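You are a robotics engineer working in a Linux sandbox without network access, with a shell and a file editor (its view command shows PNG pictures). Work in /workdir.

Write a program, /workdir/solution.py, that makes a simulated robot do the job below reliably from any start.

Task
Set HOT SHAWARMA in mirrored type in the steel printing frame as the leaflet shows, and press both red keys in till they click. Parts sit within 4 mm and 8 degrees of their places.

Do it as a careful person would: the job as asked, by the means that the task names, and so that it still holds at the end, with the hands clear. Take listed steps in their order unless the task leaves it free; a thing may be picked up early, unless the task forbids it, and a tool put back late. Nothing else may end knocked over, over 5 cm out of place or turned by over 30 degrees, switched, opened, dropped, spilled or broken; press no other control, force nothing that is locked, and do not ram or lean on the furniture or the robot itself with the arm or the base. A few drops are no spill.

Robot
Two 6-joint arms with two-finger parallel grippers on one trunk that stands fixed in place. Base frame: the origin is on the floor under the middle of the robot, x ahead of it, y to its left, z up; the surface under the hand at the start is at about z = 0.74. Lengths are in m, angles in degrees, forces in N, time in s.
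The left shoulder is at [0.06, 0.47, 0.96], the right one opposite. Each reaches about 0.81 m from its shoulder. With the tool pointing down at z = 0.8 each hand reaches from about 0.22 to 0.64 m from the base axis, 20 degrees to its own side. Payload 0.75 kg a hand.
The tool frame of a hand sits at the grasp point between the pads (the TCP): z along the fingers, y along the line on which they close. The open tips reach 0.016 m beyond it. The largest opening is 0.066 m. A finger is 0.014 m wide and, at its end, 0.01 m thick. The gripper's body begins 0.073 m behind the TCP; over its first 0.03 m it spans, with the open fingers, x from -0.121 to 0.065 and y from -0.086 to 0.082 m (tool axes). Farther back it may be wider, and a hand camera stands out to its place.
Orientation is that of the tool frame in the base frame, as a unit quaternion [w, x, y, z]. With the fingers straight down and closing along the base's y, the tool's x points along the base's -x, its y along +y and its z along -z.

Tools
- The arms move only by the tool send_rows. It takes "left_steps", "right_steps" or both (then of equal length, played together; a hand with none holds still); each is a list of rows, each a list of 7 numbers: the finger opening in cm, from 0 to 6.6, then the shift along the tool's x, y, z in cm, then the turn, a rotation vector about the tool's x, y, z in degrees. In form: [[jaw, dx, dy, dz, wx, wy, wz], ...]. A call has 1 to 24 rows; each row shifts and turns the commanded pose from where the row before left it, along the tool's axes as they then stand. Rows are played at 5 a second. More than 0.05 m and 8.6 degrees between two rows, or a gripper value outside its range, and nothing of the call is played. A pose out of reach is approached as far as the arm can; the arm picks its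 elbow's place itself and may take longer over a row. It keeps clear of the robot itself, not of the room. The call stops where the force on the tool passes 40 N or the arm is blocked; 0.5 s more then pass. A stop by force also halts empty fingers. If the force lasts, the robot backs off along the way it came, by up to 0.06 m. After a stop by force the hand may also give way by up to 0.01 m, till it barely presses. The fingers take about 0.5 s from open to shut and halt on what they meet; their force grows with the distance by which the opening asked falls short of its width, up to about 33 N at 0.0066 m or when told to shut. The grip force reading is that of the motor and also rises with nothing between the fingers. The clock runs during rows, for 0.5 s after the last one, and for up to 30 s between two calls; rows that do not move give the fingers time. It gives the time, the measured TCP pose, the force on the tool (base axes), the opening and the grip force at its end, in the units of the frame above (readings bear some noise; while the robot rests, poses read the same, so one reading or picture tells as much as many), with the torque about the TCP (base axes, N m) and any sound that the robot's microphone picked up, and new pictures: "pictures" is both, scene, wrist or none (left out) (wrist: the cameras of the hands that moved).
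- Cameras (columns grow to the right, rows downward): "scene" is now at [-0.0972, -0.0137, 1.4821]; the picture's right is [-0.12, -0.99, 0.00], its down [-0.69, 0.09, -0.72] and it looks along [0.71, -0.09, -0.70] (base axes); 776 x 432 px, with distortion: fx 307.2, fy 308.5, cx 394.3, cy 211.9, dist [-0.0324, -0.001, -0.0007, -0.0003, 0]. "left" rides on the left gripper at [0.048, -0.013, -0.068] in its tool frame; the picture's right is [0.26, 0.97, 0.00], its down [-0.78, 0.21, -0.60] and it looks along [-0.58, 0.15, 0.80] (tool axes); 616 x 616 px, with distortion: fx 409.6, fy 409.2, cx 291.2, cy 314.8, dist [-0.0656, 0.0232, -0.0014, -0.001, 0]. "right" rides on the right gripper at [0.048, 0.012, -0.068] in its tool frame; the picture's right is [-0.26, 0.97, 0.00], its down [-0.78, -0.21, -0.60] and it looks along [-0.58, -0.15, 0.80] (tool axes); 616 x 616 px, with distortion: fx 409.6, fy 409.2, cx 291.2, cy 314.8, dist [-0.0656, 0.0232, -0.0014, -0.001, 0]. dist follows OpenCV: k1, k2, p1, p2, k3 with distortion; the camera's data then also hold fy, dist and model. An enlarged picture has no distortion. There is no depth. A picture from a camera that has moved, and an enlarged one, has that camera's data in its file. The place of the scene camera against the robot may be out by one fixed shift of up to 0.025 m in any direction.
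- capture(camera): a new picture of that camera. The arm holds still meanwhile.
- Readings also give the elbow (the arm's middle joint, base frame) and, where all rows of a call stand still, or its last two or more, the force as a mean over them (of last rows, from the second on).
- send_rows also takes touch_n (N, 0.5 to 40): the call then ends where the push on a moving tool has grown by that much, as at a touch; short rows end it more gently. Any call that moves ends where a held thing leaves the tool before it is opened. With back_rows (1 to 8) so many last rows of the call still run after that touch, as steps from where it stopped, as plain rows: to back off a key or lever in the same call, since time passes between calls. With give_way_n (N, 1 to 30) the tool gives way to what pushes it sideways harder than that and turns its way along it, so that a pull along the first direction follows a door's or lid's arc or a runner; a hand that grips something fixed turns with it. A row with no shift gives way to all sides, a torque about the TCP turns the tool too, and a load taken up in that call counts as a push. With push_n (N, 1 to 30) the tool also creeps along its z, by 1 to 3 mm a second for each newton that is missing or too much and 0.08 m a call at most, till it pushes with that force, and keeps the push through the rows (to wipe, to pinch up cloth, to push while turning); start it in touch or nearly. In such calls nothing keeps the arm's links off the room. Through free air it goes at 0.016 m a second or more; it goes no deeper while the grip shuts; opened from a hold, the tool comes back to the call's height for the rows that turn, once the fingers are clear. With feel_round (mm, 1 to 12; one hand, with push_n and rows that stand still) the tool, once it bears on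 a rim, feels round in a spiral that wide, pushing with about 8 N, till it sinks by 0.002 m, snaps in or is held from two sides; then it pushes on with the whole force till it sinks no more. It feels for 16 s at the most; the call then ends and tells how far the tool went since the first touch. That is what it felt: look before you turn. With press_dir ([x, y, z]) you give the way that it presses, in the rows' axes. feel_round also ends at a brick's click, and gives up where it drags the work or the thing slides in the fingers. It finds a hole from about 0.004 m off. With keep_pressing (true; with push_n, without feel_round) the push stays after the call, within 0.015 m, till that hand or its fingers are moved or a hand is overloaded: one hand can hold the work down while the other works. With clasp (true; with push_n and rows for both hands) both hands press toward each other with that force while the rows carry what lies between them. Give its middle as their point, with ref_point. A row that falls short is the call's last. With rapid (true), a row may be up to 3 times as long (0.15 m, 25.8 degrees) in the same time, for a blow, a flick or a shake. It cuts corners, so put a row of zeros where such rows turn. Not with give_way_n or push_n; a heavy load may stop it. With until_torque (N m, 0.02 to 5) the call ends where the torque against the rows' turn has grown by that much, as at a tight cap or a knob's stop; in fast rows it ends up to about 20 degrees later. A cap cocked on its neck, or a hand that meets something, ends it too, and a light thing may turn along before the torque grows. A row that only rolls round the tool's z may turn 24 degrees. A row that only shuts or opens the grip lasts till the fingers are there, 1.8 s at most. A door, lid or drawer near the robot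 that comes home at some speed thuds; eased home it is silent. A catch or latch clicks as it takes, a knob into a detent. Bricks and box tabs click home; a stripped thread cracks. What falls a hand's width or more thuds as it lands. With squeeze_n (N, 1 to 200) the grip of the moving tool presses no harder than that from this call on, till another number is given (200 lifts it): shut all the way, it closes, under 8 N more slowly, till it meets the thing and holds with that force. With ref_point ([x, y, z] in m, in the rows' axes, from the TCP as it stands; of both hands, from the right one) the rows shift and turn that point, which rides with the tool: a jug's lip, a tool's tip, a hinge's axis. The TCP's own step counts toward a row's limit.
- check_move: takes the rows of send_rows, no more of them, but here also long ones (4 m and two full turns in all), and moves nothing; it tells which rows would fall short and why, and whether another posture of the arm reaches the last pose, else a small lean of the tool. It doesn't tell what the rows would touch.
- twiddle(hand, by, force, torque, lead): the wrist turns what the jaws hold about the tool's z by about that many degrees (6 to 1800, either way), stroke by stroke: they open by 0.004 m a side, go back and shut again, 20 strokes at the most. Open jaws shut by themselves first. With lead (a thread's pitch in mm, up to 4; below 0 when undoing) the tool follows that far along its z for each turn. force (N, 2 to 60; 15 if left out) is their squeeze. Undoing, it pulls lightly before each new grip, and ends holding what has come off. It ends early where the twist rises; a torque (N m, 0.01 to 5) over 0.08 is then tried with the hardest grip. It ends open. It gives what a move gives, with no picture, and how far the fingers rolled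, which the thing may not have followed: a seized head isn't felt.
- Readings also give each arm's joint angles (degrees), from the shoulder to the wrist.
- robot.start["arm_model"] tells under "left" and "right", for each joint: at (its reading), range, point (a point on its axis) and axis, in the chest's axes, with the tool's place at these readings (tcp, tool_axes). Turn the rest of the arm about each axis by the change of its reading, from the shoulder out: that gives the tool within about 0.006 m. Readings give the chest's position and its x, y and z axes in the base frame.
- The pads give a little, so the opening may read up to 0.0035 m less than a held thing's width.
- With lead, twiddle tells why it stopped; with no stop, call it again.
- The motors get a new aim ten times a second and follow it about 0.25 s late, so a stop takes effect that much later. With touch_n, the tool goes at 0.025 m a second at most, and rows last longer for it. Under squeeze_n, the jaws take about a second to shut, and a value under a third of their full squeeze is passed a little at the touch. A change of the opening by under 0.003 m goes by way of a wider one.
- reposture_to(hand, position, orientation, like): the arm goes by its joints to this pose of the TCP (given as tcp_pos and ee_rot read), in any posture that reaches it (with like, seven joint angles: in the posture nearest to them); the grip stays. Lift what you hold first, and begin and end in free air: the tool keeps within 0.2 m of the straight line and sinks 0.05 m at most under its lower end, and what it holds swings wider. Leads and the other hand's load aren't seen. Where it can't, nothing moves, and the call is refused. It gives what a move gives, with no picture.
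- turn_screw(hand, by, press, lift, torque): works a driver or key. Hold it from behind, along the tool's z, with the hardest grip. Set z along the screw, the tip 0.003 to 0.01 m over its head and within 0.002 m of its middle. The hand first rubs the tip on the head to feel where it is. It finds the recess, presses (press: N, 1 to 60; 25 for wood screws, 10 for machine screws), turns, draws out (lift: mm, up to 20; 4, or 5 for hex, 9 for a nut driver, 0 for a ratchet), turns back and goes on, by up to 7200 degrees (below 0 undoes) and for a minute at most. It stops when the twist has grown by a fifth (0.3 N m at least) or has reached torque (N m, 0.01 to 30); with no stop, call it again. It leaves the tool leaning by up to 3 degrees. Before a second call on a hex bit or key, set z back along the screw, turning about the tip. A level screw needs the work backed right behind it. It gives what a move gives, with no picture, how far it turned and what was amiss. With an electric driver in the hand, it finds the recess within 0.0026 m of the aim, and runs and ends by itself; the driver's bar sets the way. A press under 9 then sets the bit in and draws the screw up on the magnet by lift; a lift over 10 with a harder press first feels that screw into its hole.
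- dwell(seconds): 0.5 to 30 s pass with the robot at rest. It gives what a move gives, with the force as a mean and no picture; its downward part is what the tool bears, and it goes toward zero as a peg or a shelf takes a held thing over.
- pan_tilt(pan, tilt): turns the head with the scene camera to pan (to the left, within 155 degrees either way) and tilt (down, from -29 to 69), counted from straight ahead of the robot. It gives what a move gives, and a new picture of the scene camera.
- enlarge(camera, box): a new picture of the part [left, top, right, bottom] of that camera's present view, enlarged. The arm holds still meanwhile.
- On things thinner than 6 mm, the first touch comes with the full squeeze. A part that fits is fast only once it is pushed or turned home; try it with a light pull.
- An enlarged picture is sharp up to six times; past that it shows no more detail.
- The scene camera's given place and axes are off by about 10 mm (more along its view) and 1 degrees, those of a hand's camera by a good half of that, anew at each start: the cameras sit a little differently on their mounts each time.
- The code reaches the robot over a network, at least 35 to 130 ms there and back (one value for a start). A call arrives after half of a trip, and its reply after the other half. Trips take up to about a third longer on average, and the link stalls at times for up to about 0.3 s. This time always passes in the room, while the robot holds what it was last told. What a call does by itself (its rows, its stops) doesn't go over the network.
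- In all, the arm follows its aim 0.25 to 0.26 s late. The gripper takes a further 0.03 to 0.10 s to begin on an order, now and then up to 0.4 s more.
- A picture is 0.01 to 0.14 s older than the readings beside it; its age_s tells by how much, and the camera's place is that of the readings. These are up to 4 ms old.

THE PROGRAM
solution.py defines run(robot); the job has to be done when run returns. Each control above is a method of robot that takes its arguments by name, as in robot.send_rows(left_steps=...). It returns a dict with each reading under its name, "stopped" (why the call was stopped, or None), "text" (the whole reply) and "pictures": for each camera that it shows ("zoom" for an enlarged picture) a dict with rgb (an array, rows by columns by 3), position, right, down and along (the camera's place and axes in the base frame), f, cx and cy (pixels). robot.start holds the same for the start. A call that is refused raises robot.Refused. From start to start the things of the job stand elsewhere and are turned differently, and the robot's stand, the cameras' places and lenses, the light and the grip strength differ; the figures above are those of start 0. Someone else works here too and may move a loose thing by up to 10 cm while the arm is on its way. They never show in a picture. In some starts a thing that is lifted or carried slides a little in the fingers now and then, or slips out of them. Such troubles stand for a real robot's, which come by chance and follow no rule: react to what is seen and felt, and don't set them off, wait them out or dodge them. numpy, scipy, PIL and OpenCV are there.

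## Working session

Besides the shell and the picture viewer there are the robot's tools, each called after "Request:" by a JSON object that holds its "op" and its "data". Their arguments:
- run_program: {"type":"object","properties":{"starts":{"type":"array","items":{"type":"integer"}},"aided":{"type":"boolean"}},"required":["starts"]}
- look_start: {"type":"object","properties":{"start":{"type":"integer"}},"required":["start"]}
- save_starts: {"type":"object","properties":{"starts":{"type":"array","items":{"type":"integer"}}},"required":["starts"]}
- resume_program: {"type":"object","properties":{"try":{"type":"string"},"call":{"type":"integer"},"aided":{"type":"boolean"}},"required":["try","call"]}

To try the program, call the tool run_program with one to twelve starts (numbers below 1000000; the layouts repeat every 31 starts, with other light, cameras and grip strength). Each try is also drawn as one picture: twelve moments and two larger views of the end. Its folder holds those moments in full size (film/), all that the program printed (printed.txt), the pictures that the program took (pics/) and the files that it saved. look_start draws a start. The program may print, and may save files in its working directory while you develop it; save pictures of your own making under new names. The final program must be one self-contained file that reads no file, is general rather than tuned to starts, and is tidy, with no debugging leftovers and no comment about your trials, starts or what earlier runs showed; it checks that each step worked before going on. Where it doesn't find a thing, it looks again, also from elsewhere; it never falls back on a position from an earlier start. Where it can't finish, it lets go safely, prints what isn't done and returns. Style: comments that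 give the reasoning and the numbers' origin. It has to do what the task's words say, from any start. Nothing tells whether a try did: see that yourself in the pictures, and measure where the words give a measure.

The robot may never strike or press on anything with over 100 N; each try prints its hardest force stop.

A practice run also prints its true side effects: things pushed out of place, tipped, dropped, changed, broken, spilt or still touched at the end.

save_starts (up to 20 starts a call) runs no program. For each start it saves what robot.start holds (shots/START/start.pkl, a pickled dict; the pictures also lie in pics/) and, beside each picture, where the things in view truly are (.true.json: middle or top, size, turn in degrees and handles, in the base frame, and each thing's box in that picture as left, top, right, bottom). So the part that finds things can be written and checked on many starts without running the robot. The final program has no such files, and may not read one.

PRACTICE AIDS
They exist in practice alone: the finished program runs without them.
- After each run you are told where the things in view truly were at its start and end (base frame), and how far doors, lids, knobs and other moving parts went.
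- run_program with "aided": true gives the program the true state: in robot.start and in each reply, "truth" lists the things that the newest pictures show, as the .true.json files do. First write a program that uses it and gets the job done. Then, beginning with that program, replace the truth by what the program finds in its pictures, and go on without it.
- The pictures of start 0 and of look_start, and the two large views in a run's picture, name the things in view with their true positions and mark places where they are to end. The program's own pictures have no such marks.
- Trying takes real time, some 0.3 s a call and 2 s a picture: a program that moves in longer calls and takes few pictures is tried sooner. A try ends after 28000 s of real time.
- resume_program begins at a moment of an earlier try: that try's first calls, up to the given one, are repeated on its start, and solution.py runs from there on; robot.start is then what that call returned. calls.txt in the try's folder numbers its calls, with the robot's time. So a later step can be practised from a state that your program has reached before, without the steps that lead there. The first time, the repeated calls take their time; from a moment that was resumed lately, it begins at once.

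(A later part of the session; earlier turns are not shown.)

```bash
cd /workdir; cat src/f_* src/g_* src/h_*
```

```text
# ----------------------------------------------------------------------------
# Calibration. The readings are off by degrees and the slots leave 0.6 mm, so the
# errors of both arms and of the scene camera are worked out from pictures of the parts.
# ----------------------------------------------------------------------------

def adjust(views):
    """Least squares over all sightings for the cameras' errors and the things' places on the table.
    view.sightings maps a thing, or None for the hand's own fingers, to its Fit."""
    owners = list(dict.fromkeys(view.owner for view in views))
    things = list(dict.fromkeys(thing for view in views for thing in view.sightings if thing))
    flat = np.eye(6)[:, [0, 1, 5]]
    # Each picture may be off by itself too, by what the model of the arm leaves out.
    doubts = ([owner.DOUBT for owner in owners] + [np.array([0.05, 0.05, 0.3])] * len(things)
              + [np.sqrt(np.diag(spread(0.25, 0.05)))] * len(views))
    ends = np.cumsum([len(d) for d in doubts])
    part = {key: slice(end - len(d), end) for key, d, end in zip(owners + things + views, doubts, ends)}
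    prior, x = np.concatenate(doubts) ** -2, np.zeros(ends[-1])
    for owner in owners:
        x[part[owner]] = owner.errors
    starts = {thing: thing.T for thing in things}
    for tolerance in (1e4, 1e3, 100, 20, 10):
        H, g = np.diag(prior), -prior * x
        for view in views:
            owner = view.owner
            T = owner.camera(view)
            slope = np.array([twist_of(inv(T) @ owner.camera(view, owner.errors + 1e-5 * e))
                              for e in np.eye(len(owner.errors))]).T / 1e-5
            view.T = T @ from_twist(x[part[view]])
            for thing, fit in view.sightings.items():
                seen = inv(view.T) @ thing.T if thing else inv(owner.mount())
                J = np.zeros((6, len(x)))
                if thing:
                    J[:, part[thing]], J[:, part[view]] = flat, -adjoint(inv(seen))
                    J[:, part[owner]] = J[:, part[view]] @ slope
                else:
                    J[:, part[owner]][:, -6:] = -adjoint(inv(seen))
                miss = twist_of(inv(seen) @ fit.free)
                # A wrong fit, or a thing that has been moved, loses its say step by step.
                fit.misfit = miss @ fit.weight @ miss
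                weighted = J.T @ fit.weight / (1 + fit.misfit / tolerance)
                H, g = H + weighted @ J, g + weighted @ miss
        x += np.linalg.solve(H, g)
        for owner in owners:
            owner.errors = x[part[owner]].copy()
        for thing in things:
            thing.T = starts[thing] @ from_twist(flat @ x[part[thing]])


def fit_fingers(arm, view):
    """The tool's pose in the camera's axes: first the shift that puts the most contrast
    across the fingers' outline, then the fit."""
    edges, tool = finger_edges(arm.width), inv(arm.mount())
    light = np.log(cv2.GaussianBlur(view.light, (0, 0), 3))
    moves = np.array(list(itertools.product(range(-16, 17), range(-16, 17), range(-26, 27, 2)))) * MM
    contrast = 0
    for side in (-1, 1):
        points = apply(tool, edges[::4, :3] + side * 1.5 * MM * edges[::4, 6:9])
        pixels = np.int32(np.clip(view.project(points + moves[:, None]), 0, view.size - 1))
        contrast = contrast - side * light[pixels[..., 1], pixels[..., 0]].mean(1)
    return Fit(view, lambda eye: edges, shift(*moves[contrast.argmax()]) @ tool, spread(3, 0.5), 10, 0 * view.hidden)


def facing_like(name, T, other):
    """T, turned round if the part looks the same both ways and that brings it nearer the other pose."""
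    return T @ spin(z=np.pi) if name in SAME_BOTH_WAYS and T[:3, 0] @ other[:3, 0] < 0 else T


def sight(view, things, slip):
    """Fits every thing that should be in the picture, if it is within `slip` of its place."""
    sightings = {}
    for thing in things:
        seen = inv(view.T) @ thing.T
        near = view.owner.__class__ is Head or 0.04 < seen[2, 3] < 0.3
        if near and view.inside(view.project(apply(seen, corners(thing.name)))).sum() >= (2 if thing.name == "bar" else 6):
            fit = fit_part(view, thing.name, seen, spread(slip / MM, 2), np.clip(slip * view.f[0] / seen[2, 3], 4, 16))
            if fit.good(0.65):
                sightings[thing] = fit
    return sightings


def add_hand_view(views, view, things):
    """Brings one more picture of a hand's camera into the calibration."""
    fingers = fit_fingers(view.owner, view)
    own = {None: fingers} if fingers.good(0.75) else {}
    if own:
        view.owner.hide_fingers(view, fingers.T)
    # The letters are told apart by their faces, so they are recognised however far off the readings are.
    view.sightings = dict(own)
    for found in find_type(view, view.T[:2, 3] - 0.2, view.T[:2, 3] + 0.2, spread([0, 0, 10], [4, 4, 0])):
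        known = min(things, key=lambda t: np.linalg.norm(t.at - found.at) + (t.name != found.name))
        T = facing_like(found.name, found.T, known.T)
        if (known.name == found.name and found.score > 0.65 and np.linalg.norm(known.at - found.at) < 0.07
                and abs(wrap(yaw_of(T) - yaw_of(known.T))) < 15 * DEG):
            view.sightings[known] = fit_part(view, known.name, inv(view.T) @ T, spread(3, 3), 4)
    views.append(view)
    adjust(views)
    view.sightings = {**own, **view.sightings, **sight(view, things, 3 * MM)}
    adjust(views)


# ----------------------------------------------------------------------------
# Free space
# ----------------------------------------------------------------------------

FIELD = np.array([(0.19, -0.46), (0.74, 0.40)])    # the part of the table that the hands can work on
STAND_X, STAND_TOP = 0.17, 0.832    # front edge and top of the plate that carries the arms


@functools.cache
def hand_points(opening):
    """Points on the fingers, and on the rest of the hand: the fingers' rail, the bracket
    behind it, the camera in front of it and the wrist (tool's axes)."""
    sections = [(back * MM, PAD_HALF, PAD_THICK) for back in (0, 7, 14)] + list(np.array([(24, 12, 12), (40, 19, 18), (60, 25, 32)]) * MM)
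    fingers = [TIP + (x, side * (opening / 2 + y), -back) for back, half, thick in sections
               for side in (-1, 1) for x in np.linspace(-half, half, 4) for y in np.linspace(0, thick, 3)]
    body = [*itertools.product(np.linspace(-0.038, 0.038, 6), np.linspace(-0.086, 0.086, 13), (-0.073, -0.11)),
            *itertools.product(np.linspace(-0.121, -0.05, 6), np.linspace(-0.034, 0.034, 6), (-0.073, -0.13)),
            *itertools.product((0.052, 0.07), np.linspace(-0.03, 0.03, 5), (-0.055,)),
            *box_corners((-0.04, -0.04, -0.24), (0.04, 0.04, -0.16))]
    return np.array(fingers), np.array(body)


class Space:
    """How high things stand on the table. Clutter of unknown shape is taken to fill all room,
    up to 48 mm, through which no camera has yet seen bare table."""

    def __init__(self):
        self.grid = Grid(FIELD[0] - 0.15, FIELD[1] + 0.15, 2.5 * MM)
        self.levels = np.arange(1, 9) * 6 * MM
        self.points = np.float32([self.grid.points(TABLE + z - 3 * MM) for z in self.levels])
        self.solid = np.ones(self.points.shape[:3], bool)
        self.tall = np.zeros(self.solid.shape[1:], bool)

    def footprint(self, thing, margin):
        mask = np.zeros(self.tall.shape, np.uint8)
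        cells = self.grid.cells(apply(thing.T, corners(thing.name, margin)))
        return cv2.fillConvexPoly(mask, cv2.convexHull(np.int32(np.round(cells * 16))), 1, shift=4) > 0

    def carve(self, view, things):
        """Clears the room in front of bare table, and in front of and round the known parts."""
        depth = np.where(cv2.erode(np.uint8(view.table), np.ones((3, 3))), np.inf, 0)
        for thing in things:
            seen = apply(inv(view.T) @ thing.T, corners(thing.name, 1.5 * MM))
            if seen[:, 2].min() > 0.02:
                covered = view.cover(np.zeros_like(view.hidden), seen, 2) > 0
                depth[covered] = np.maximum(depth[covered], seen[:, 2].mean() + (0.1 if thing.name in ("frame", "bar") else 0.005))
            self.solid[:, self.footprint(thing, 4 * MM)] = False
        depth[view.hidden > 0] = 0
        seen = apply(inv(view.T), self.points[self.solid])
        pixels = view.project(seen)
        ok = view.inside(pixels) & (seen[:, 2] > 0.02)
        ok[ok] = seen[ok, 2] < depth[np.int32(pixels[ok, 1] + 0.5), np.int32(pixels[ok, 0] + 0.5)]
        self.solid[self.solid] = ~ok

    def note_leaflets(self, view):
        """A leaflet stands up at the back: a white sheet that hides the table to its far edge."""
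        paper = np.uint8(view.plan(view.white, self.grid, TABLE) > 0.5) * (self.grid.xs > 0.52)
        paper = cv2.morphologyEx(paper, cv2.MORPH_CLOSE, np.ones((7, 7)))
        paper = cv2.morphologyEx(paper, cv2.MORPH_OPEN, np.ones((25, 3)))
        patches = cv2.connectedComponents(paper)[1]
        paper = np.isin(patches, patches[:, self.grid.xs > 0.82]) & (paper > 0)
        self.tall |= np.maximum.accumulate(paper, axis=1)


class Relief:
    """The table's height map with these things on it."""

    def __init__(self, space, things):
        self.grid, self.grown = space.grid, {}
        top = np.float32(np.cumprod(space.solid, 0).sum(0) * 6 * MM)
        self.top = cv2.morphologyEx(top, cv2.MORPH_OPEN, np.ones((3, 3))) + np.float32(TABLE)
        x, y = np.meshgrid(self.grid.xs, self.grid.ys)
        self.top[x < STAND_X] = STAND_TOP
        self.top[np.hypot(x - 0.06, np.abs(y) - 0.47) < 0.12] = 0.92    # the arms' own feet
        for thing in things:
            where = space.footprint(thing, 0)
            self.top[where] = np.maximum(self.top[where], apply(thing.T, corners(thing.name))[:, 2].max())
        outside, inside = (cv2.distanceTransform(np.uint8(m), cv2.DIST_L2, 3) for m in (~space.tall, space.tall))
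        self.leaflets = (np.minimum(outside, 100) - inside) * self.grid.cell

    def read(self, image, points):
        cells = np.int32(np.clip(self.grid.cells(points) + 0.5, 0, np.array(image.shape[::-1]) - 1))
        return image[cells[..., 1], cells[..., 0]]

    def headroom(self, points, margin):
        """The height of each point over anything within `margin` to its sides."""
        size = 2 * round(margin / self.grid.cell) + 1
        if size not in self.grown:
            self.grown[size] = cv2.dilate(self.top, cv2.getStructuringElement(cv2.MORPH_ELLIPSE, (size, size)))
        return points[..., 2] - self.read(self.grown[size], points)

    def leeway(self, points):
        """The least distance of the points from a leaflet. It leans back by 25 to 30 degrees; 22 are counted on."""
        return self.read(self.leaflets, points - (points[..., 2:] - TABLE) * (0.4, 0, 0)).min(-1)


# ----------------------------------------------------------------------------
# Choosing an arm, a grasp and a way. Costs are 0 for what is easy and infinite for
# what cannot be done; setting a part down to grip it anew costs 8.
# ----------------------------------------------------------------------------

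class Place:
    """Where a part belongs, in the frame's axes, and the place before it in its line."""

    def __init__(self, name, T, before=None):
        self.name, self.T, self.before = name, T, before
        self.part = None    # once it is filled: the part's pose as last seen, in the frame's axes
        self.locked = False
        self.failed = []    # what has been tried on it in vain

    def gap(self):
        """How far the part stands short of being packed against the closed end."""
        return self.T[0, 3] - self.part[0, 3]


def leaflet():
    """The places in the leaflet's order. Lines are filled from the end without the red marks."""
    lines = []
    for y, names in ((LINE_Y, ["spit", *"HOT", "spit", "key"]), (-LINE_Y, [*"SHAWARMA", "key"])):
        line, x = [], BED_HALF[0]
        for name in names:
            # Both spits turn their thick end to the word between them.
            yaw = np.pi if name == "spit" and not line else 0.0
            line.append(Place(name, shift(x - SIZE[name][0] / 2, y, BED) @ spin(z=yaw), line[-1] if line else None))
            x -= SIZE[name][0]
        lines.append(line)
    return [Place("bar", shift(z=BED)), *lines[0][:-1], *lines[1][:-1], lines[0][-1], lines[1][-1]]


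class Grasp:
    """A pinch from above, with the hand turned by `quarter` right angles against the part: even
    ones take it across the line, as the frame demands. A `tilt` in the plane of the pads gains reach,
    and a `roll` across it some more. The pinch may be moved `aside` along the part, and where
    room is short it is made `tight`: narrow and high."""
    TILTS = np.arange(-15, 46, 5) * DEG

    def __init__(self, arm, name, quarter, tilt, aside=0.0, tight=False, roll=0.0):
        self.arm, self.name, self.quarter, self.tilt, self.roll = arm, name, quarter, tilt, roll
        self.kind = (arm.side, quarter, np.sign(aside), tight, np.sign(roll))
        length, self.width, top = SIZE[name][[quarter % 2, 1 - quarter % 2, 2]]
        self.opening = min(self.width + (6 if tight else 12) * MM + 6 * MM * abs(roll), WIDEST)
        self.cost = (tilt / (20 * DEG)) ** 2 + 15 * (aside / length) ** 2 + 3 * tight + abs(roll) / (4 * DEG)
        # Held by its top 9.5 mm, a block sinks almost to the bed before the fingertips meet the rim.
        # A leaning pad's lower corner keeps that height, and the middle of what it covers keeps its place.
        height = top - (7 if tight else 9.5) * MM + PAD_HALF * abs(np.sin(tilt))
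        tip = spin(z=quarter * np.pi / 2) @ shift(aside + (top - height) / 2 * np.tan(tilt), 0, height)
        self.tool, self.squared = (tip @ spin(x=r) @ hand_pose((0, 0, 0), 0, (0, -tilt, 0)) @ shift(*-TIP)
                                   for r in (roll, 0))    # in the part's axes; a light part turns square with the pads

    @classmethod
    def for_frame(cls, arms, name):
        """The grasps that can set a part in its line, with the pads 2.5 mm clear of the block before it."""
        grasps = []
        for arm, quarter, tilt in itertools.product(arms, (0, 2), cls.TILTS):
            plain = cls(arm, name, quarter, tilt)
            asides = {(quarter - 1) * np.cos(yaw) * np.clip(plain.overhang(spin(z=yaw)) + 2.5 * MM, 0, SIZE[name][0] / 2 - 1.5 * MM)
                      for yaw in facings(name)}
            grasps += [cls(arm, name, quarter, tilt, aside) for aside in sorted(asides)]
        return grasps

    @classmethod
    def any_way(cls, arms, name):
        """All grasps that can lift a part."""
        kinds = list(itertools.product((0, -1, 1), (False, True), (0,)))
        if name != "bar":
            kinds += itertools.product((0, -1), (False,), (-20, -10, 10, 20))
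        return [cls(arm, name, quarter, tilt, aside * min(SIZE[name][quarter % 2] / 4, 25 * MM), tight, roll * DEG)
                for arm, quarter, tilt, (aside, tight, roll) in itertools.product(arms, range(0, 4, 1 + (name == "bar")), cls.TILTS, kinds)]

    def load(self):
        return apply(inv(self.tool), box_corners(*corners(self.name)[[0, -1]], 9 if self.name == "bar" else 3))

    def pad_sides(self):
        """Points along both edges of a pad, from its tip up, in the part's axes."""
        return apply(self.tool, TIP + [(x, 0, -back * MM) for x in (-PAD_HALF, PAD_HALF) for back in range(20)])

    def overhang(self, facing):
        """How far the pads stand out over the part's leading side, as far up as a neighbour would reach."""
        pads = apply(facing, self.pad_sides())
        return pads[pads[:, 2] < SHOULDER - 1 * MM, 0].max(initial=-1) - SIZE[self.name][0] / 2


def facings(name):
    return (0, np.pi) if name in SAME_BOTH_WAYS else (0,)


class Entry:
    """How a held part goes into a slot with less play than the arm has scatter. It is rolled so that
    one edge hangs lower; that edge dips into the slot, well clear of its walls, and is brought
    sideways against one of them; there the part goes down and rights itself. Little slides under
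    load, for the soft arm would stick. The bar is also pitched, to find one notch before the other.

    Steps are (x, y, z) of the part's underside from its place in mm, x towards the end that it is
    to touch and y towards its low side, then the shares of the full roll and pitch. A step of 3 mm
    in x or y feels for a wall; later steps count from where that was met."""

    def __init__(self, place, grasp, yaw, side):
        self.place, self.grasp, self.side = place, grasp, side
        self.facing = pose(place.T[:3, :3]) @ spin(z=yaw)
        bar = place.name == "bar"
        self.end = -np.sign((self.facing @ grasp.tool)[0, 0]) if bar else 1    # of the bar, the end in view
        self.roll, self.pitch = (15 * DEG, 3 * DEG) if bar else (11 * DEG, 0)
        # Pushing against the loose bar widens the slot.
        self.cost = 3.0 * (side * place.T[1, 3] > 0) + (grasp.tilt / (14 * DEG)) ** 2
        self.cost += np.interp(self.overhang() / MM, (-2.4, -1, -0.9), (0, 5, np.inf))

    def overhang(self):
        """Pads that stand out over the block before would land on it, or pinch it too."""
        return self.grasp.overhang(self.facing) if self.place.before else -1.0

    def last_height(self):
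        """How high the part still is when the fingertips are 2 mm over the rim."""
        tips = self.grasp.pad_sides()[:, 2].min()
        return 1.5 if self.place.name == "bar" else max((RIM - BED - tips) / MM + 2, 1.5)

    def steps(self):
        """The rim stands 12 mm over the bed; the low edge hangs 3 mm under the middle, the bar's 2 mm."""
        x, z = -4 - (max(self.place.before.gap() / MM, 0) if self.place.before else 0), self.last_height()
        if self.place.name == "bar":
            return [(-3.3, -4, 20, 1, 1), (-3.3, -4, 14, 1, 1), (3, -4, 14, 1, 1), (0.5, -4, 10, 1, 0), (0, 3, 10, 1, 0),
                    (-0.3, 0, 8, 0.75, 0), (-0.6, 0, z, 0, 0)]
        if self.place.name == "key":
            # Its slot is short as well, so it goes down along the last block.
            return [(x, -4, 18, 1, 0), (3, -4, 17, 1, 0), (0.5, -4, 11, 1, 0), (0, 3, 11, 1, 0),
                    (-0.3, 0, 7, 0.8, 0), (-0.8, 0, z, 0, 0)]
        return [(x, -4, 19, 1, 0), (x, -4, 11, 1, 0), (x, 3, 11, 1, 0), (x, 0, max(z, 7), 0.8, 0), (x, 0, z, 0, 0), (3, 0, z, 0, 0)]

    def tool(self, frame, x, y, z, rolled=0, pitched=0):
        return (frame @ shift(*self.place.T[:3, 3]) @ shift(self.end * x * MM, self.side * y * MM, z * MM)
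                @ spin(x=-self.side * self.roll * rolled) @ spin(y=self.end * self.pitch * pitched) @ self.facing @ self.grasp.tool)

    def where(self, frame):
        part = inv(frame) @ self.grasp.arm.tool @ inv(self.grasp.tool)
        return (part[:3, 3] - self.place.T[:3, 3]) * (self.end, self.side, 1) / MM


def strain(arm, T):
    """How awkward a pose of the tool is for the arm."""
    spare = arm.chain.spare(T) / DEG
    twist = abs(arm.chain.bearing(T)[1]) / DEG if 2 < spare < 75 else np.inf
    return np.inf if twist > 160 else (max(16 - spare, 0) / 6) ** 2 + (max(twist - 135, 0) / 20) ** 2


def crowding(relief, T, opening=None):
    """How near the hand comes to other things; the fingers count if their opening is given."""
    fingers, body = (apply(T, points) for points in hand_points(opening or 0.0))
    cost = np.interp(relief.leeway(body), (0, 5 * MM, 20 * MM), (np.inf, 6, 0))
    cost += sum(price for margin, over, price in ((5, 1, np.inf), (10, 5, 5), (20, 12, 1))
                if relief.headroom(body, margin * MM).min() < over * MM)
    # Clutter is mostly lower than the map has it, so the fingers may feel their way down at its edge.
    for margin, price in ((0, 12), (2.5, 8), (5, 3)) if opening else ():
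        share = np.mean(relief.headroom(fingers, margin * MM) < 0)
        cost += np.inf if margin == 0 and share > 0.15 else price * (share > 0) * (1 + 10 * share)
    return cost


def picks(grasps, thing, relief):
    """Those of the grasps that can take a thing from where it is, with their costs."""
    costs = {g: g.cost + strain(g.arm, thing.T @ g.tool) + 6 * thing.failed.count(g.kind) for g in grasps}
    costs = {g: cost + crowding(relief, thing.T @ g.tool, g.opening) for g, cost in costs.items() if cost < np.inf}
    return {g: cost for g, cost in costs.items() if cost < np.inf}


def best_entry(grasp, place, frame, relief):
    best = (np.inf, None)
    for yaw, side in itertools.product(facings(place.name), (-1, 1)):
        entry = Entry(place, grasp, yaw, side)
        poses = [entry.tool(frame, -4, -4, 12, 1), entry.tool(frame, 2, 2, 3)]
        cost = entry.cost + 2 * max(strain(grasp.arm, T) for T in poses)
        if cost < best[0]:
            best = min(best, (cost + max(crowding(relief, T) for T in poses), entry), key=lambda o: o[0])
    return best


def best_rest(firsts, seconds, near, relief):
    """Where on the bare table one of the first grasps can leave a part for one of the second.
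    Both are given with their costs; the answer is the cost, the first grasp and the part's pose."""
    def few(costs):
        kinds = {}
        for grasp in sorted(costs, key=costs.get):
            kinds.setdefault((grasp.arm, grasp.quarter), (costs[grasp], grasp))
        return list(kinds.values())

    firsts, seconds = few(firsts), few(seconds)
    spots = Grid((0.25, -0.33), (0.56, 0.3), 0.02).points(TABLE + MM).reshape(-1, 3)
    spots = spots[relief.headroom(spots, 22 * MM) > 0]
    options = []
    for spot, yaw in itertools.product(spots[::len(spots) // 70 + 1], np.arange(0, 360, 30) * DEG):
        T = on_table(*spot[:2], yaw)
        (a, first), (b, second) = (min(((cost + strain(g.arm, T @ g.squared), g) for cost, g in grasps), key=lambda o: o[0], default=(np.inf, None))
                                   for grasps in (firsts, seconds))
        options.append((a + b + 6 * np.linalg.norm(spot - near), first, second, T))
    best = (np.inf, None, None)
    for cost, first, second, T in sorted(options, key=lambda o: o[0]):
        if cost < best[0] and relief.headroom(apply(T @ first.tool, first.load()) + MM * UP, 10 * MM).min() > 0:
            cost += sum(crowding(relief, T @ g.squared, g.opening) for g in (first, second))
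            best = min(best, (cost, first, T), key=lambda o: o[0])
    return best


def route(arm, goal, relief, load):
    """Poses from where the tool is to the goal, high enough for hand and load to clear everything
    by 12 mm. Near a leaflet the hand may have to draw back before it turns."""
    start = arm.tool
    hand = np.vstack([*hand_points(max(arm.opening, round(arm.width, 2))), *load])
    best = (np.inf, None)
    for back in (0, 0.05, 0.1, 0.16):
        stops = [start] + [shift(x=-np.clip(T[0, 3] - 0.38, 0, back)) @ T for T in (start, goal)] + [goal]
        poses = [start] + [T for a, b in zip(stops, stops[1:]) for T in arm.chain.way(a, b, 0.015)]
        points = np.array([apply(T, hand) for T in poses])
        lift, leeway = np.clip(12 * MM - relief.headroom(points, 10 * MM).min(), 0, 0.15), relief.leeway(points)
        cost = lift + 0.1 * back + 20 * max(0, min(leeway[0], leeway[-1], 0.02) - leeway.min() - 3 * MM)
        if cost < best[0]:
            best = (cost, [shift(z=lift) @ T for T in stops] + [goal])
    return best[1]
```

```bash
cd /workdir; cat src/i_job*
```

```text
# ----------------------------------------------------------------------------
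# The job
# ----------------------------------------------------------------------------

def flat(T):
    return on_table(T[0, 3], T[1, 3], yaw_of(T))


def covering(view, things):
    """The pixels that the fingers and these things hide."""
    hidden = view.hidden.copy()
    for thing in things:
        seen = apply(inv(view.T) @ thing.T, corners(thing.name, 1 * MM))
        if seen[:, 2].min() > 0.01:
            view.cover(hidden, seen)
    return hidden


class Job:
    def __init__(self, robot):
        self.robot = robot
        self.arms = [Arm(robot, side) for side in ("right", "left")]
        self.places, self.things, self.frame, self.space = leaflet(), [], None, Space()
        self.busy = None    # the arm that is out over the table
        self.held = None    # its grasp, while it holds a part

    # ---- knowing what is where

    def set_parts(self, frame=None):
        frame = self.frame.T if frame is None else frame
        return [Thing(place.name, frame @ place.part) for place in self.places if place.part is not None]

    def everything(self):
        return [self.frame, *self.things, *self.set_parts()] if self.frame else []

    def relief(self, without=None):
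        return Relief(self.space, [thing for thing in self.everything() if thing is not without])

    def is_loose(self, thing):
        """Tells a part on the table from one in the frame, or from its picture on the leaflet."""
        return not (self.space.footprint(thing, 0) & (self.space.tall | self.space.footprint(self.frame, -3 * MM))).any()

    def survey(self):
        """Looks over the table with the scene camera: once whole, then enlarged in four parts."""
        self.clear()
        slack = spread([0, 0, 3], [0.5, 0.5, 0])
        views = [self.head.look(*FIELD)]
        self.space.note_leaflets(views[0])
        self.frame = find_frame(views[0], *FIELD)
        self.frame_pose(self.head.look(self.frame.at[:2] - 0.13, self.frame.at[:2] + 0.13))
        found = find_plain(views[0], "bar", *FIELD, slack)
        (x0, y0), (x1, y1) = FIELD
        for xs, ys in itertools.product(((x0, 0.46), (0.40, x1)), ((y0, 0.03), (-0.07, y1))):
            views.append(self.head.look(*zip(xs, ys)))
            found += find_type(views[-1], *FIELD, slack) + find_plain(views[-1], "key", *FIELD, slack)
        before, self.things = self.things, [Thing(t.name, flat(t.T), t.score) for t in without_doubles(found) if self.is_loose(t)]
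        for old, new in itertools.product(before, self.things):
            if overlap(old, new):
                new.failed = old.failed
        for view in views:
            self.space.carve(view, self.everything())
        log("survey", self.frame.at / MM, "".join(sorted(t.name[0] for t in self.things)))
        return views

    def calibrate(self, views):
        """Each hand looks at the blocks in postures as unlike each other as those of the work."""
        for view in views:
            view.sightings = sight(view, self.things, 4 * MM)
        adjust(views)
        relief = self.relief()
        for arm in self.arms:
            shoulder, side = arm.chain.shoulder, np.sign(arm.chain.shoulder[1])
            blocks = np.array([t.at for t in self.things if t.name in TYPE])
            blocks = blocks[np.argsort(np.linalg.norm(blocks - shoulder, axis=1))[:11]]
            middle, far, own, across = blocks.mean(0), *(blocks[np.argmax(blocks[:, :2] @ d)] for d in ((1, 0), (0, side), (0, -side)))
            for at, twist, tilt in ((middle, 0, 0), (middle, 70, 15), (far, -30, 25), (own, -110, 0), (own, 20, 0),
                                    (middle, 130, 0), (across, 20, 30), (middle, -140, 5)):
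                bearing = np.arctan2(*(at - shoulder)[1::-1])
                out, heading = np.array([np.cos(bearing), np.sin(bearing), 0]), bearing + twist * DEG * side
                T = hand_pose((at[0] - 0.03 * np.cos(heading), at[1] - 0.03 * np.sin(heading), TABLE + 0.11),
                              heading, np.cross(out, UP) * tilt * DEG)
                for _ in range(30):
                    if strain(arm, T) > 2 or relief.leeway(apply(T, hand_points(WIDEST)[1])) < 0.035:
                        T = shift(*-0.01 * out) @ T
                self.travel(arm, T)
                add_hand_view(views, arm.look(), self.things)
        # What was measured with the scene camera's errors still unknown is measured again.
        self.clear()
        self.space = Space()
        self.survey()
        for view in views:
            self.space.carve(view, self.everything())

    # ---- moving about

    def travel(self, arm, goal):
        if self.busy is not arm:
            self.clear()
        self.busy = arm
        arm.go(*route(arm, goal, self.relief(), [self.held.load()] if self.held else []))

    def clear(self):
        """Takes the working hand up and out to its own side, where it hides nothing."""
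        arm = self.busy
        if arm:
            arm.go(shift(z=max(0, TABLE + 0.14 - arm.tool[2, 3])) @ arm.tool)
            arm.opening = 0 if self.held else WIDEST
            self.travel(arm, hand_pose((0.3, 0.52 * np.sign(arm.chain.shoulder[1]), 1.02), 0))
            self.busy = None

    def settle(self, arm, goal, within):
        """Repeats a move in free air till the fingertips are near enough, and tells if they are."""
        for _ in range(3):
            if np.linalg.norm(arm.miss(goal)) > within:
                arm.go(goal)
        return np.linalg.norm(arm.miss(goal)) < 2 * within

    # ---- handling

    def pick(self, thing, grasp):
        arm = grasp.arm
        arm.opening = grasp.opening
        thing.failed.append(grasp.kind)
        self.travel(arm, shift(z=0.025) @ thing.T @ grasp.tool @ shift(z=-0.015))
        view = arm.look()
        T, fit = fit_near(view, model(thing.name), around(thing.T, 4 * MM), spread([3, 3, 0], [0, 0, 3]))
        log("pick", view, thing.name, T, fit, thing.T)
        if not fit.good(0.55):
            raise Trouble(f"the {thing.name} is not where it was")
        thing.T, goal = flat(T), T @ grasp.tool
        arm.go(shift(z=0.02) @ goal, pace=0.015)
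        self.settle(arm, shift(z=0.02) @ goal, 2.5 * MM)
        arm.go(goal, pace=0.008)
        if not self.settle(arm, goal, 1.5 * MM):
            log("miss", arm.miss(goal) / MM, arm.force, arm.q / DEG)
            raise Trouble(f"the fingers do not get down beside the {thing.name}")
        arm.grip(0)
        log("grip", (arm.width - grasp.width) / MM) if grasp.roll or abs(arm.width - grasp.width + 1 * MM) > 1 * MM else 0
        # The pads give by about 1 mm; a rolled hand holds the part by two opposite edges.
        if not -3.5 * MM < arm.width - grasp.width < 1.5 * MM + 15 * MM * abs(grasp.roll):
            raise Trouble(f"the fingers did not close squarely on the {thing.name}")
        self.things.remove(thing)
        self.held, grasp.tool = grasp, grasp.squared
        arm.go(shift(z=0.035) @ arm.tool, pace=0.015)

    def look_holding(self):
        """A picture, and how the part sits in the fingers: the pads fix it sideways, but it may slide or swing."""
        grasp, arm = self.held, self.held.arm
        view, carry = arm.look(), adjoint(grasp.tool)
        doubt = carry @ spread([2.5, 0.5, 2.5], [1 + abs(grasp.roll) / DEG / 2, 3, 1]) @ carry.T
        fits = []
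        rolls = (0, grasp.roll / 2, -grasp.roll / 2) if grasp.roll else (0,)
        for slid, swung, rolled in itertools.product((0, 2, -2, 4, -4, 6, -6, 9), (0, 5, -5), rolls):
            # Slides along the line of sight hardly show, so the guesses lie across it.
            moved = shift(0.85 * slid * MM, 0, 0.5 * slid * MM) @ shift(*TIP) @ spin(rolled, swung * DEG) @ shift(*-TIP)
            fits.append(fit_part(view, grasp.name, inv(arm.mount()) @ moved @ inv(grasp.tool), doubt, 8))
            if fits[-1].good(0.8):
                break
        fit = max(fits, key=lambda fit: fit.share)
        log("held", view, grasp.name, view.T @ fit.T, fit, view.T @ inv(arm.mount()) @ inv(grasp.tool))
        if fit.good():
            grasp.tool = inv(arm.mount() @ fit.T)
        view.hidden = covering(view, [Thing(grasp.name, view.T @ inv(grasp.tool @ arm.mount()))])
        return view

    def release(self):
        arm = self.held.arm
        arm.go(arm.tool)
        arm.grip(self.held.width + 7 * MM)
        self.held = None
        arm.go(shift(z=0.03) @ arm.tool, pace=0.01)

    def set_down(self, T):
        grasp, arm = self.held, self.held.arm
        self.travel(arm, shift(z=0.035) @ T @ grasp.tool)
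        self.look_holding()
        arm.go(shift(z=8 * MM) @ T @ grasp.tool, pace=0.015)
        arm.go(shift(z=-1 * MM) @ T @ grasp.tool, pace=0.004, touching=True)
        high = arm.miss(T @ grasp.tool)[2]
        if high > 10 * MM:
            raise Trouble(f"the {grasp.name} does not get down to the table")
        self.things.append(Thing(grasp.name, flat(arm.tool @ inv(grasp.tool))))
        self.release()
        if high > 4 * MM:
            raise Trouble(f"the {grasp.name} did not come down flat")

    def frame_pose(self, view):
        """The frame as this picture shows it, or None if it shows too little of it."""
        edges = functools.partial(forme_edges, [(place.name, place.part) for place in self.places if place.part is not None])
        T = fit_near(view, edges, around(self.frame.T, 4 * MM), spread([2.5, 2.5, 0], [0, 0, 1]), 0.55)[0]
        T, fit = fit_near(view, edges, [T], spread([1, 1, 0], [0, 0, 0.3]))
        log("frame", view, edges, T, fit, self.frame.T)
        if fit.good(0.4):
            self.frame.T = flat(T)
            return T

    def hover(self, arm, hand):
        """Brings the tool to a pose in the frame's axes, and gives the frame as seen from there,
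        or, where the load hides it, from a little higher and nearer its middle."""
        for away in (0, 0.5):
            self.travel(arm, self.frame.T @ shift(-away * hand[0, 3], -away * hand[1, 3], away * 0.03) @ hand)
            frame = self.frame_pose(self.look_holding() if self.held else arm.look())
            if frame is not None:
                if away:
                    self.travel(arm, frame @ hand)
                return frame
        raise Trouble("the frame is not where it was")

    def work_in(self, entry, frame):
        """Goes through the steps of an entry, and tells whether the part is in its slot."""
        arm, origin = entry.grasp.arm, np.zeros(5)
        free, *steps = entry.steps()
        arm.go(entry.tool(frame, *free), pace=0.008)
        self.settle(arm, entry.tool(frame, *free), 1.8 * MM)
        trace = [entry.where(frame)]
        for step in steps:
            feels, aim = np.array(step[:2]) == 3, origin + step
            # Friction holds the soft arm back: where it falls short it gets one more push.
            for _ in range(2):
                log("", arm.go(entry.tool(frame, *aim), pace=0.003, touching=True))
                at = entry.where(frame)
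                trace.append(at)
                short = np.r_[feels & (at[:2] < -1.2), at[2] > max(step[2] + 2, 8)]
                if not short.any():
                    break
                aim[:3] += short * (3, 3, -3)
            origin[:2] += feels * at[:2]
            if at[2] > max(step[2] + 3, 9):
                break
        log("steps", *trace, entry.overhang() / MM)
        # With one end on the rim, the bar's middle is still 6 mm up.
        seated = at[2] <= (4.5 if entry.place.name == "bar" else 9)
        if not seated:
            # Off the walls first, or it would drag its neighbour up.
            arm.go(shift(z=1 * MM) @ entry.tool(frame, *(at - (1, 1, 0)), *step[3:]), shift(z=0.02) @ arm.tool, pace=0.005)
        return seated

    def insert(self, entry):
        place, arm = entry.place, self.held.arm
        for _ in range(5):
            frame = self.hover(arm, shift(z=13 * MM) @ entry.tool(np.eye(4), *entry.steps()[0]))
            if entry.last_height() > 8 or entry.overhang() > 0.5 * MM:
                raise Trouble(f"the {place.name} has slid too far in the fingers")
            if self.work_in(entry, frame):
                break
        else:
            raise Trouble(f"the {place.name} does not go into its place")
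        place.part = shift(place.T[0, 3] + entry.end * entry.where(frame)[0] * MM, *place.T[1:3, 3]) @ entry.facing
        self.release()
        if place.name != "key":
            view = arm.look()
            seen = self.frame_pose(view)
            if not self.sits(place, view, frame if seen is None else seen):
                raise Trouble(f"the {place.name} does not sit right")

    def sits(self, place, view, frame):
        """Whether the picture shows the part down in its place; notes where along the line it is."""
        starts = [frame @ shift(x * MM) @ place.part for x in (0, -2, 2, -5)]
        T, fit = fit_near(view, model(place.name, face=True), starts, spread([2, 0.5, 1.5], 1.5))
        off = twist_of(inv(place.part) @ inv(frame) @ T)
        log("placed", view, model(place.name, True), T, fit, frame @ shift(*place.T[:3, 3]) @ pose(place.part[:3, :3]))
        if fit.good(0.5) and place.name != "bar":
            place.part = place.part @ shift(off[0])
        return fit.good(0.5) and abs(off[2]) < 2.5 * MM

    def press(self, place):
        """Presses a key with the closed fingertips, which keep 4.5 mm off the type, as that is 3 mm higher."""
        relief, options = self.relief(), []
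        for arm, quarter, tilt in itertools.product(self.arms, range(4), range(0, 21, 5)):
            top = place.T @ shift(2.5 * MM - (PAD_HALF, PAD_THICK)[quarter % 2], 0, SIZE["key"][2] + PAD_HALF * np.sin(tilt * DEG) / 2)
            hand = top @ spin(z=quarter * np.pi / 2) @ hand_pose((0, 0, 0), 0, (0, -tilt * DEG, 0)) @ shift(*-TIP)
            cost = (tilt / 10) ** 2 + 0.3 * (arm is not self.busy) + 0.5 * (quarter % 2) + 3 * place.failed.count((arm, quarter))
            options.append((cost + strain(arm, self.frame.T @ hand) + crowding(relief, self.frame.T @ hand), arm, quarter, hand))
        _, arm, quarter, hand = min(options, key=lambda o: o[0])
        place.failed.append((arm, quarter))
        arm.opening = 25 * MM
        T, clicks = self.hover(arm, shift(z=0.04) @ hand) @ hand, arm.clicks
        arm.opening = 0
        arm.go(shift(z=7 * MM) @ T, pace=0.008)
        self.settle(arm, shift(z=7 * MM) @ T, 1.2 * MM)
        # The arm yields by about 1 mm for each newton, and a key clicks at 3 to 10 N.
        for depth in (-1, 2, 5, 9, 14):
            reply = arm.go(shift(z=-depth * MM) @ T, pace=0.003, touching=True)
            log("press", arm.side, quarter, depth, arm.miss(T) / MM, arm.force, reply)
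            if arm.clicks > clicks or arm.force[2] > 20:
                break
        arm.go(shift(z=0.03) @ T, pace=0.01)
        place.locked = arm.clicks > clicks
        if not place.locked:
            raise Trouble("a key does not click")

    # ---- deciding

    def advance(self, place):
        """One move towards filling a place: straight into it, or to a spot where the part can be gripped better."""
        things = [thing for thing in self.things if thing.name == place.name]
        if not things:
            raise Trouble(f"no {place.name} is to be seen")
        relief, options = self.relief(), []
        entries = {g: best_entry(g, place, self.frame.T, relief) for g in Grasp.for_frame(self.arms, place.name)}
        for thing in things:
            options += [(cost + entries[g][0] + 0.3 * (g.arm is not self.busy), thing, g, entries[g][1])
                        for g, cost in picks(entries, thing, self.relief(thing)).items()]
        for thing in things if min([o[0] for o in options], default=np.inf) > 9 else ():
            relief = self.relief(thing)
            firsts = picks(Grasp.any_way(self.arms, place.name), thing, relief)
            cost, grasp, T = best_rest(firsts, {g: more + g.cost for g, (more, _) in entries.items()}, thing.at, relief)
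            options.append((cost + 8, thing, grasp, T))
        cost, thing, grasp, goal = min(options, key=lambda o: o[0])
        if cost == np.inf:
            raise Trouble(f"no hand can take the {place.name}")
        log("plan", place.name, cost, str(grasp.kind[:2]), float(grasp.kind[2]), grasp.kind[3], grasp.tilt / DEG, grasp.roll / DEG, goal.cost if isinstance(goal, Entry) else goal[:2, 3] / MM)
        self.pick(thing, grasp)
        if isinstance(goal, Entry):
            self.insert(goal)
        else:
            self.set_down(goal)

    def recover(self):
        """After a trouble: hands clear and a fresh look; a part that is still held is set down."""
        arm = self.busy
        if self.held and arm.width < self.held.width - 4 * MM:
            self.held = None
        if arm and not self.held:
            arm.grip(min(max(arm.width + 7 * MM, arm.opening), WIDEST))
            arm.go(shift(z=0.03) @ arm.tool)
            log("after trouble", arm.look())
        if self.held:
            self.set_down(best_rest({self.held: 0}, {self.held: 0}, self.frame.at, self.relief())[2])
        self.survey()

    def inspect(self):
        """Looks the whole forme over with the scene camera."""
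        self.clear()
        view = self.head.look(self.frame.at[:2] - 0.11, self.frame.at[:2] + 0.11)
        frame = self.frame_pose(view)
        frame = self.frame.T if frame is None else frame
        return [place for place in self.places if place.name in TYPE and place.part is not None and not self.sits(place, view, frame)]

    def next_step(self):
        """Does what comes next, and tells whether there was anything."""
        empty = [place for place in self.places if place.part is None]
        open_keys = [place for place in self.places if place.name == "key" and not place.locked]
        if empty:
            self.advance(empty[0])
        elif open_keys:
            if len(open_keys) == 2:
                log("amiss", [place.name for place in self.inspect()])
            self.press(open_keys[0])
        return bool(empty or open_keys)

    def work(self):
        troubled, patience = False, 0
        while patience < 8:
            done = sum((place.part is not None) + place.locked for place in self.places)
            try:
                if troubled:
                    self.recover()
                troubled = False
                if not self.next_step():
                    return True
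            except Trouble as trouble:
                log("TROUBLE", str(trouble), self.busy and self.busy.tool[:3, 3] / MM)
                troubled = True
            patience = (patience + 1) * (done == sum((place.part is not None) + place.locked for place in self.places))

    def prepare(self):
        for self.busy in self.arms:
            self.clear()
        self.head = Head(self.robot)
        self.calibrate(self.survey())
```

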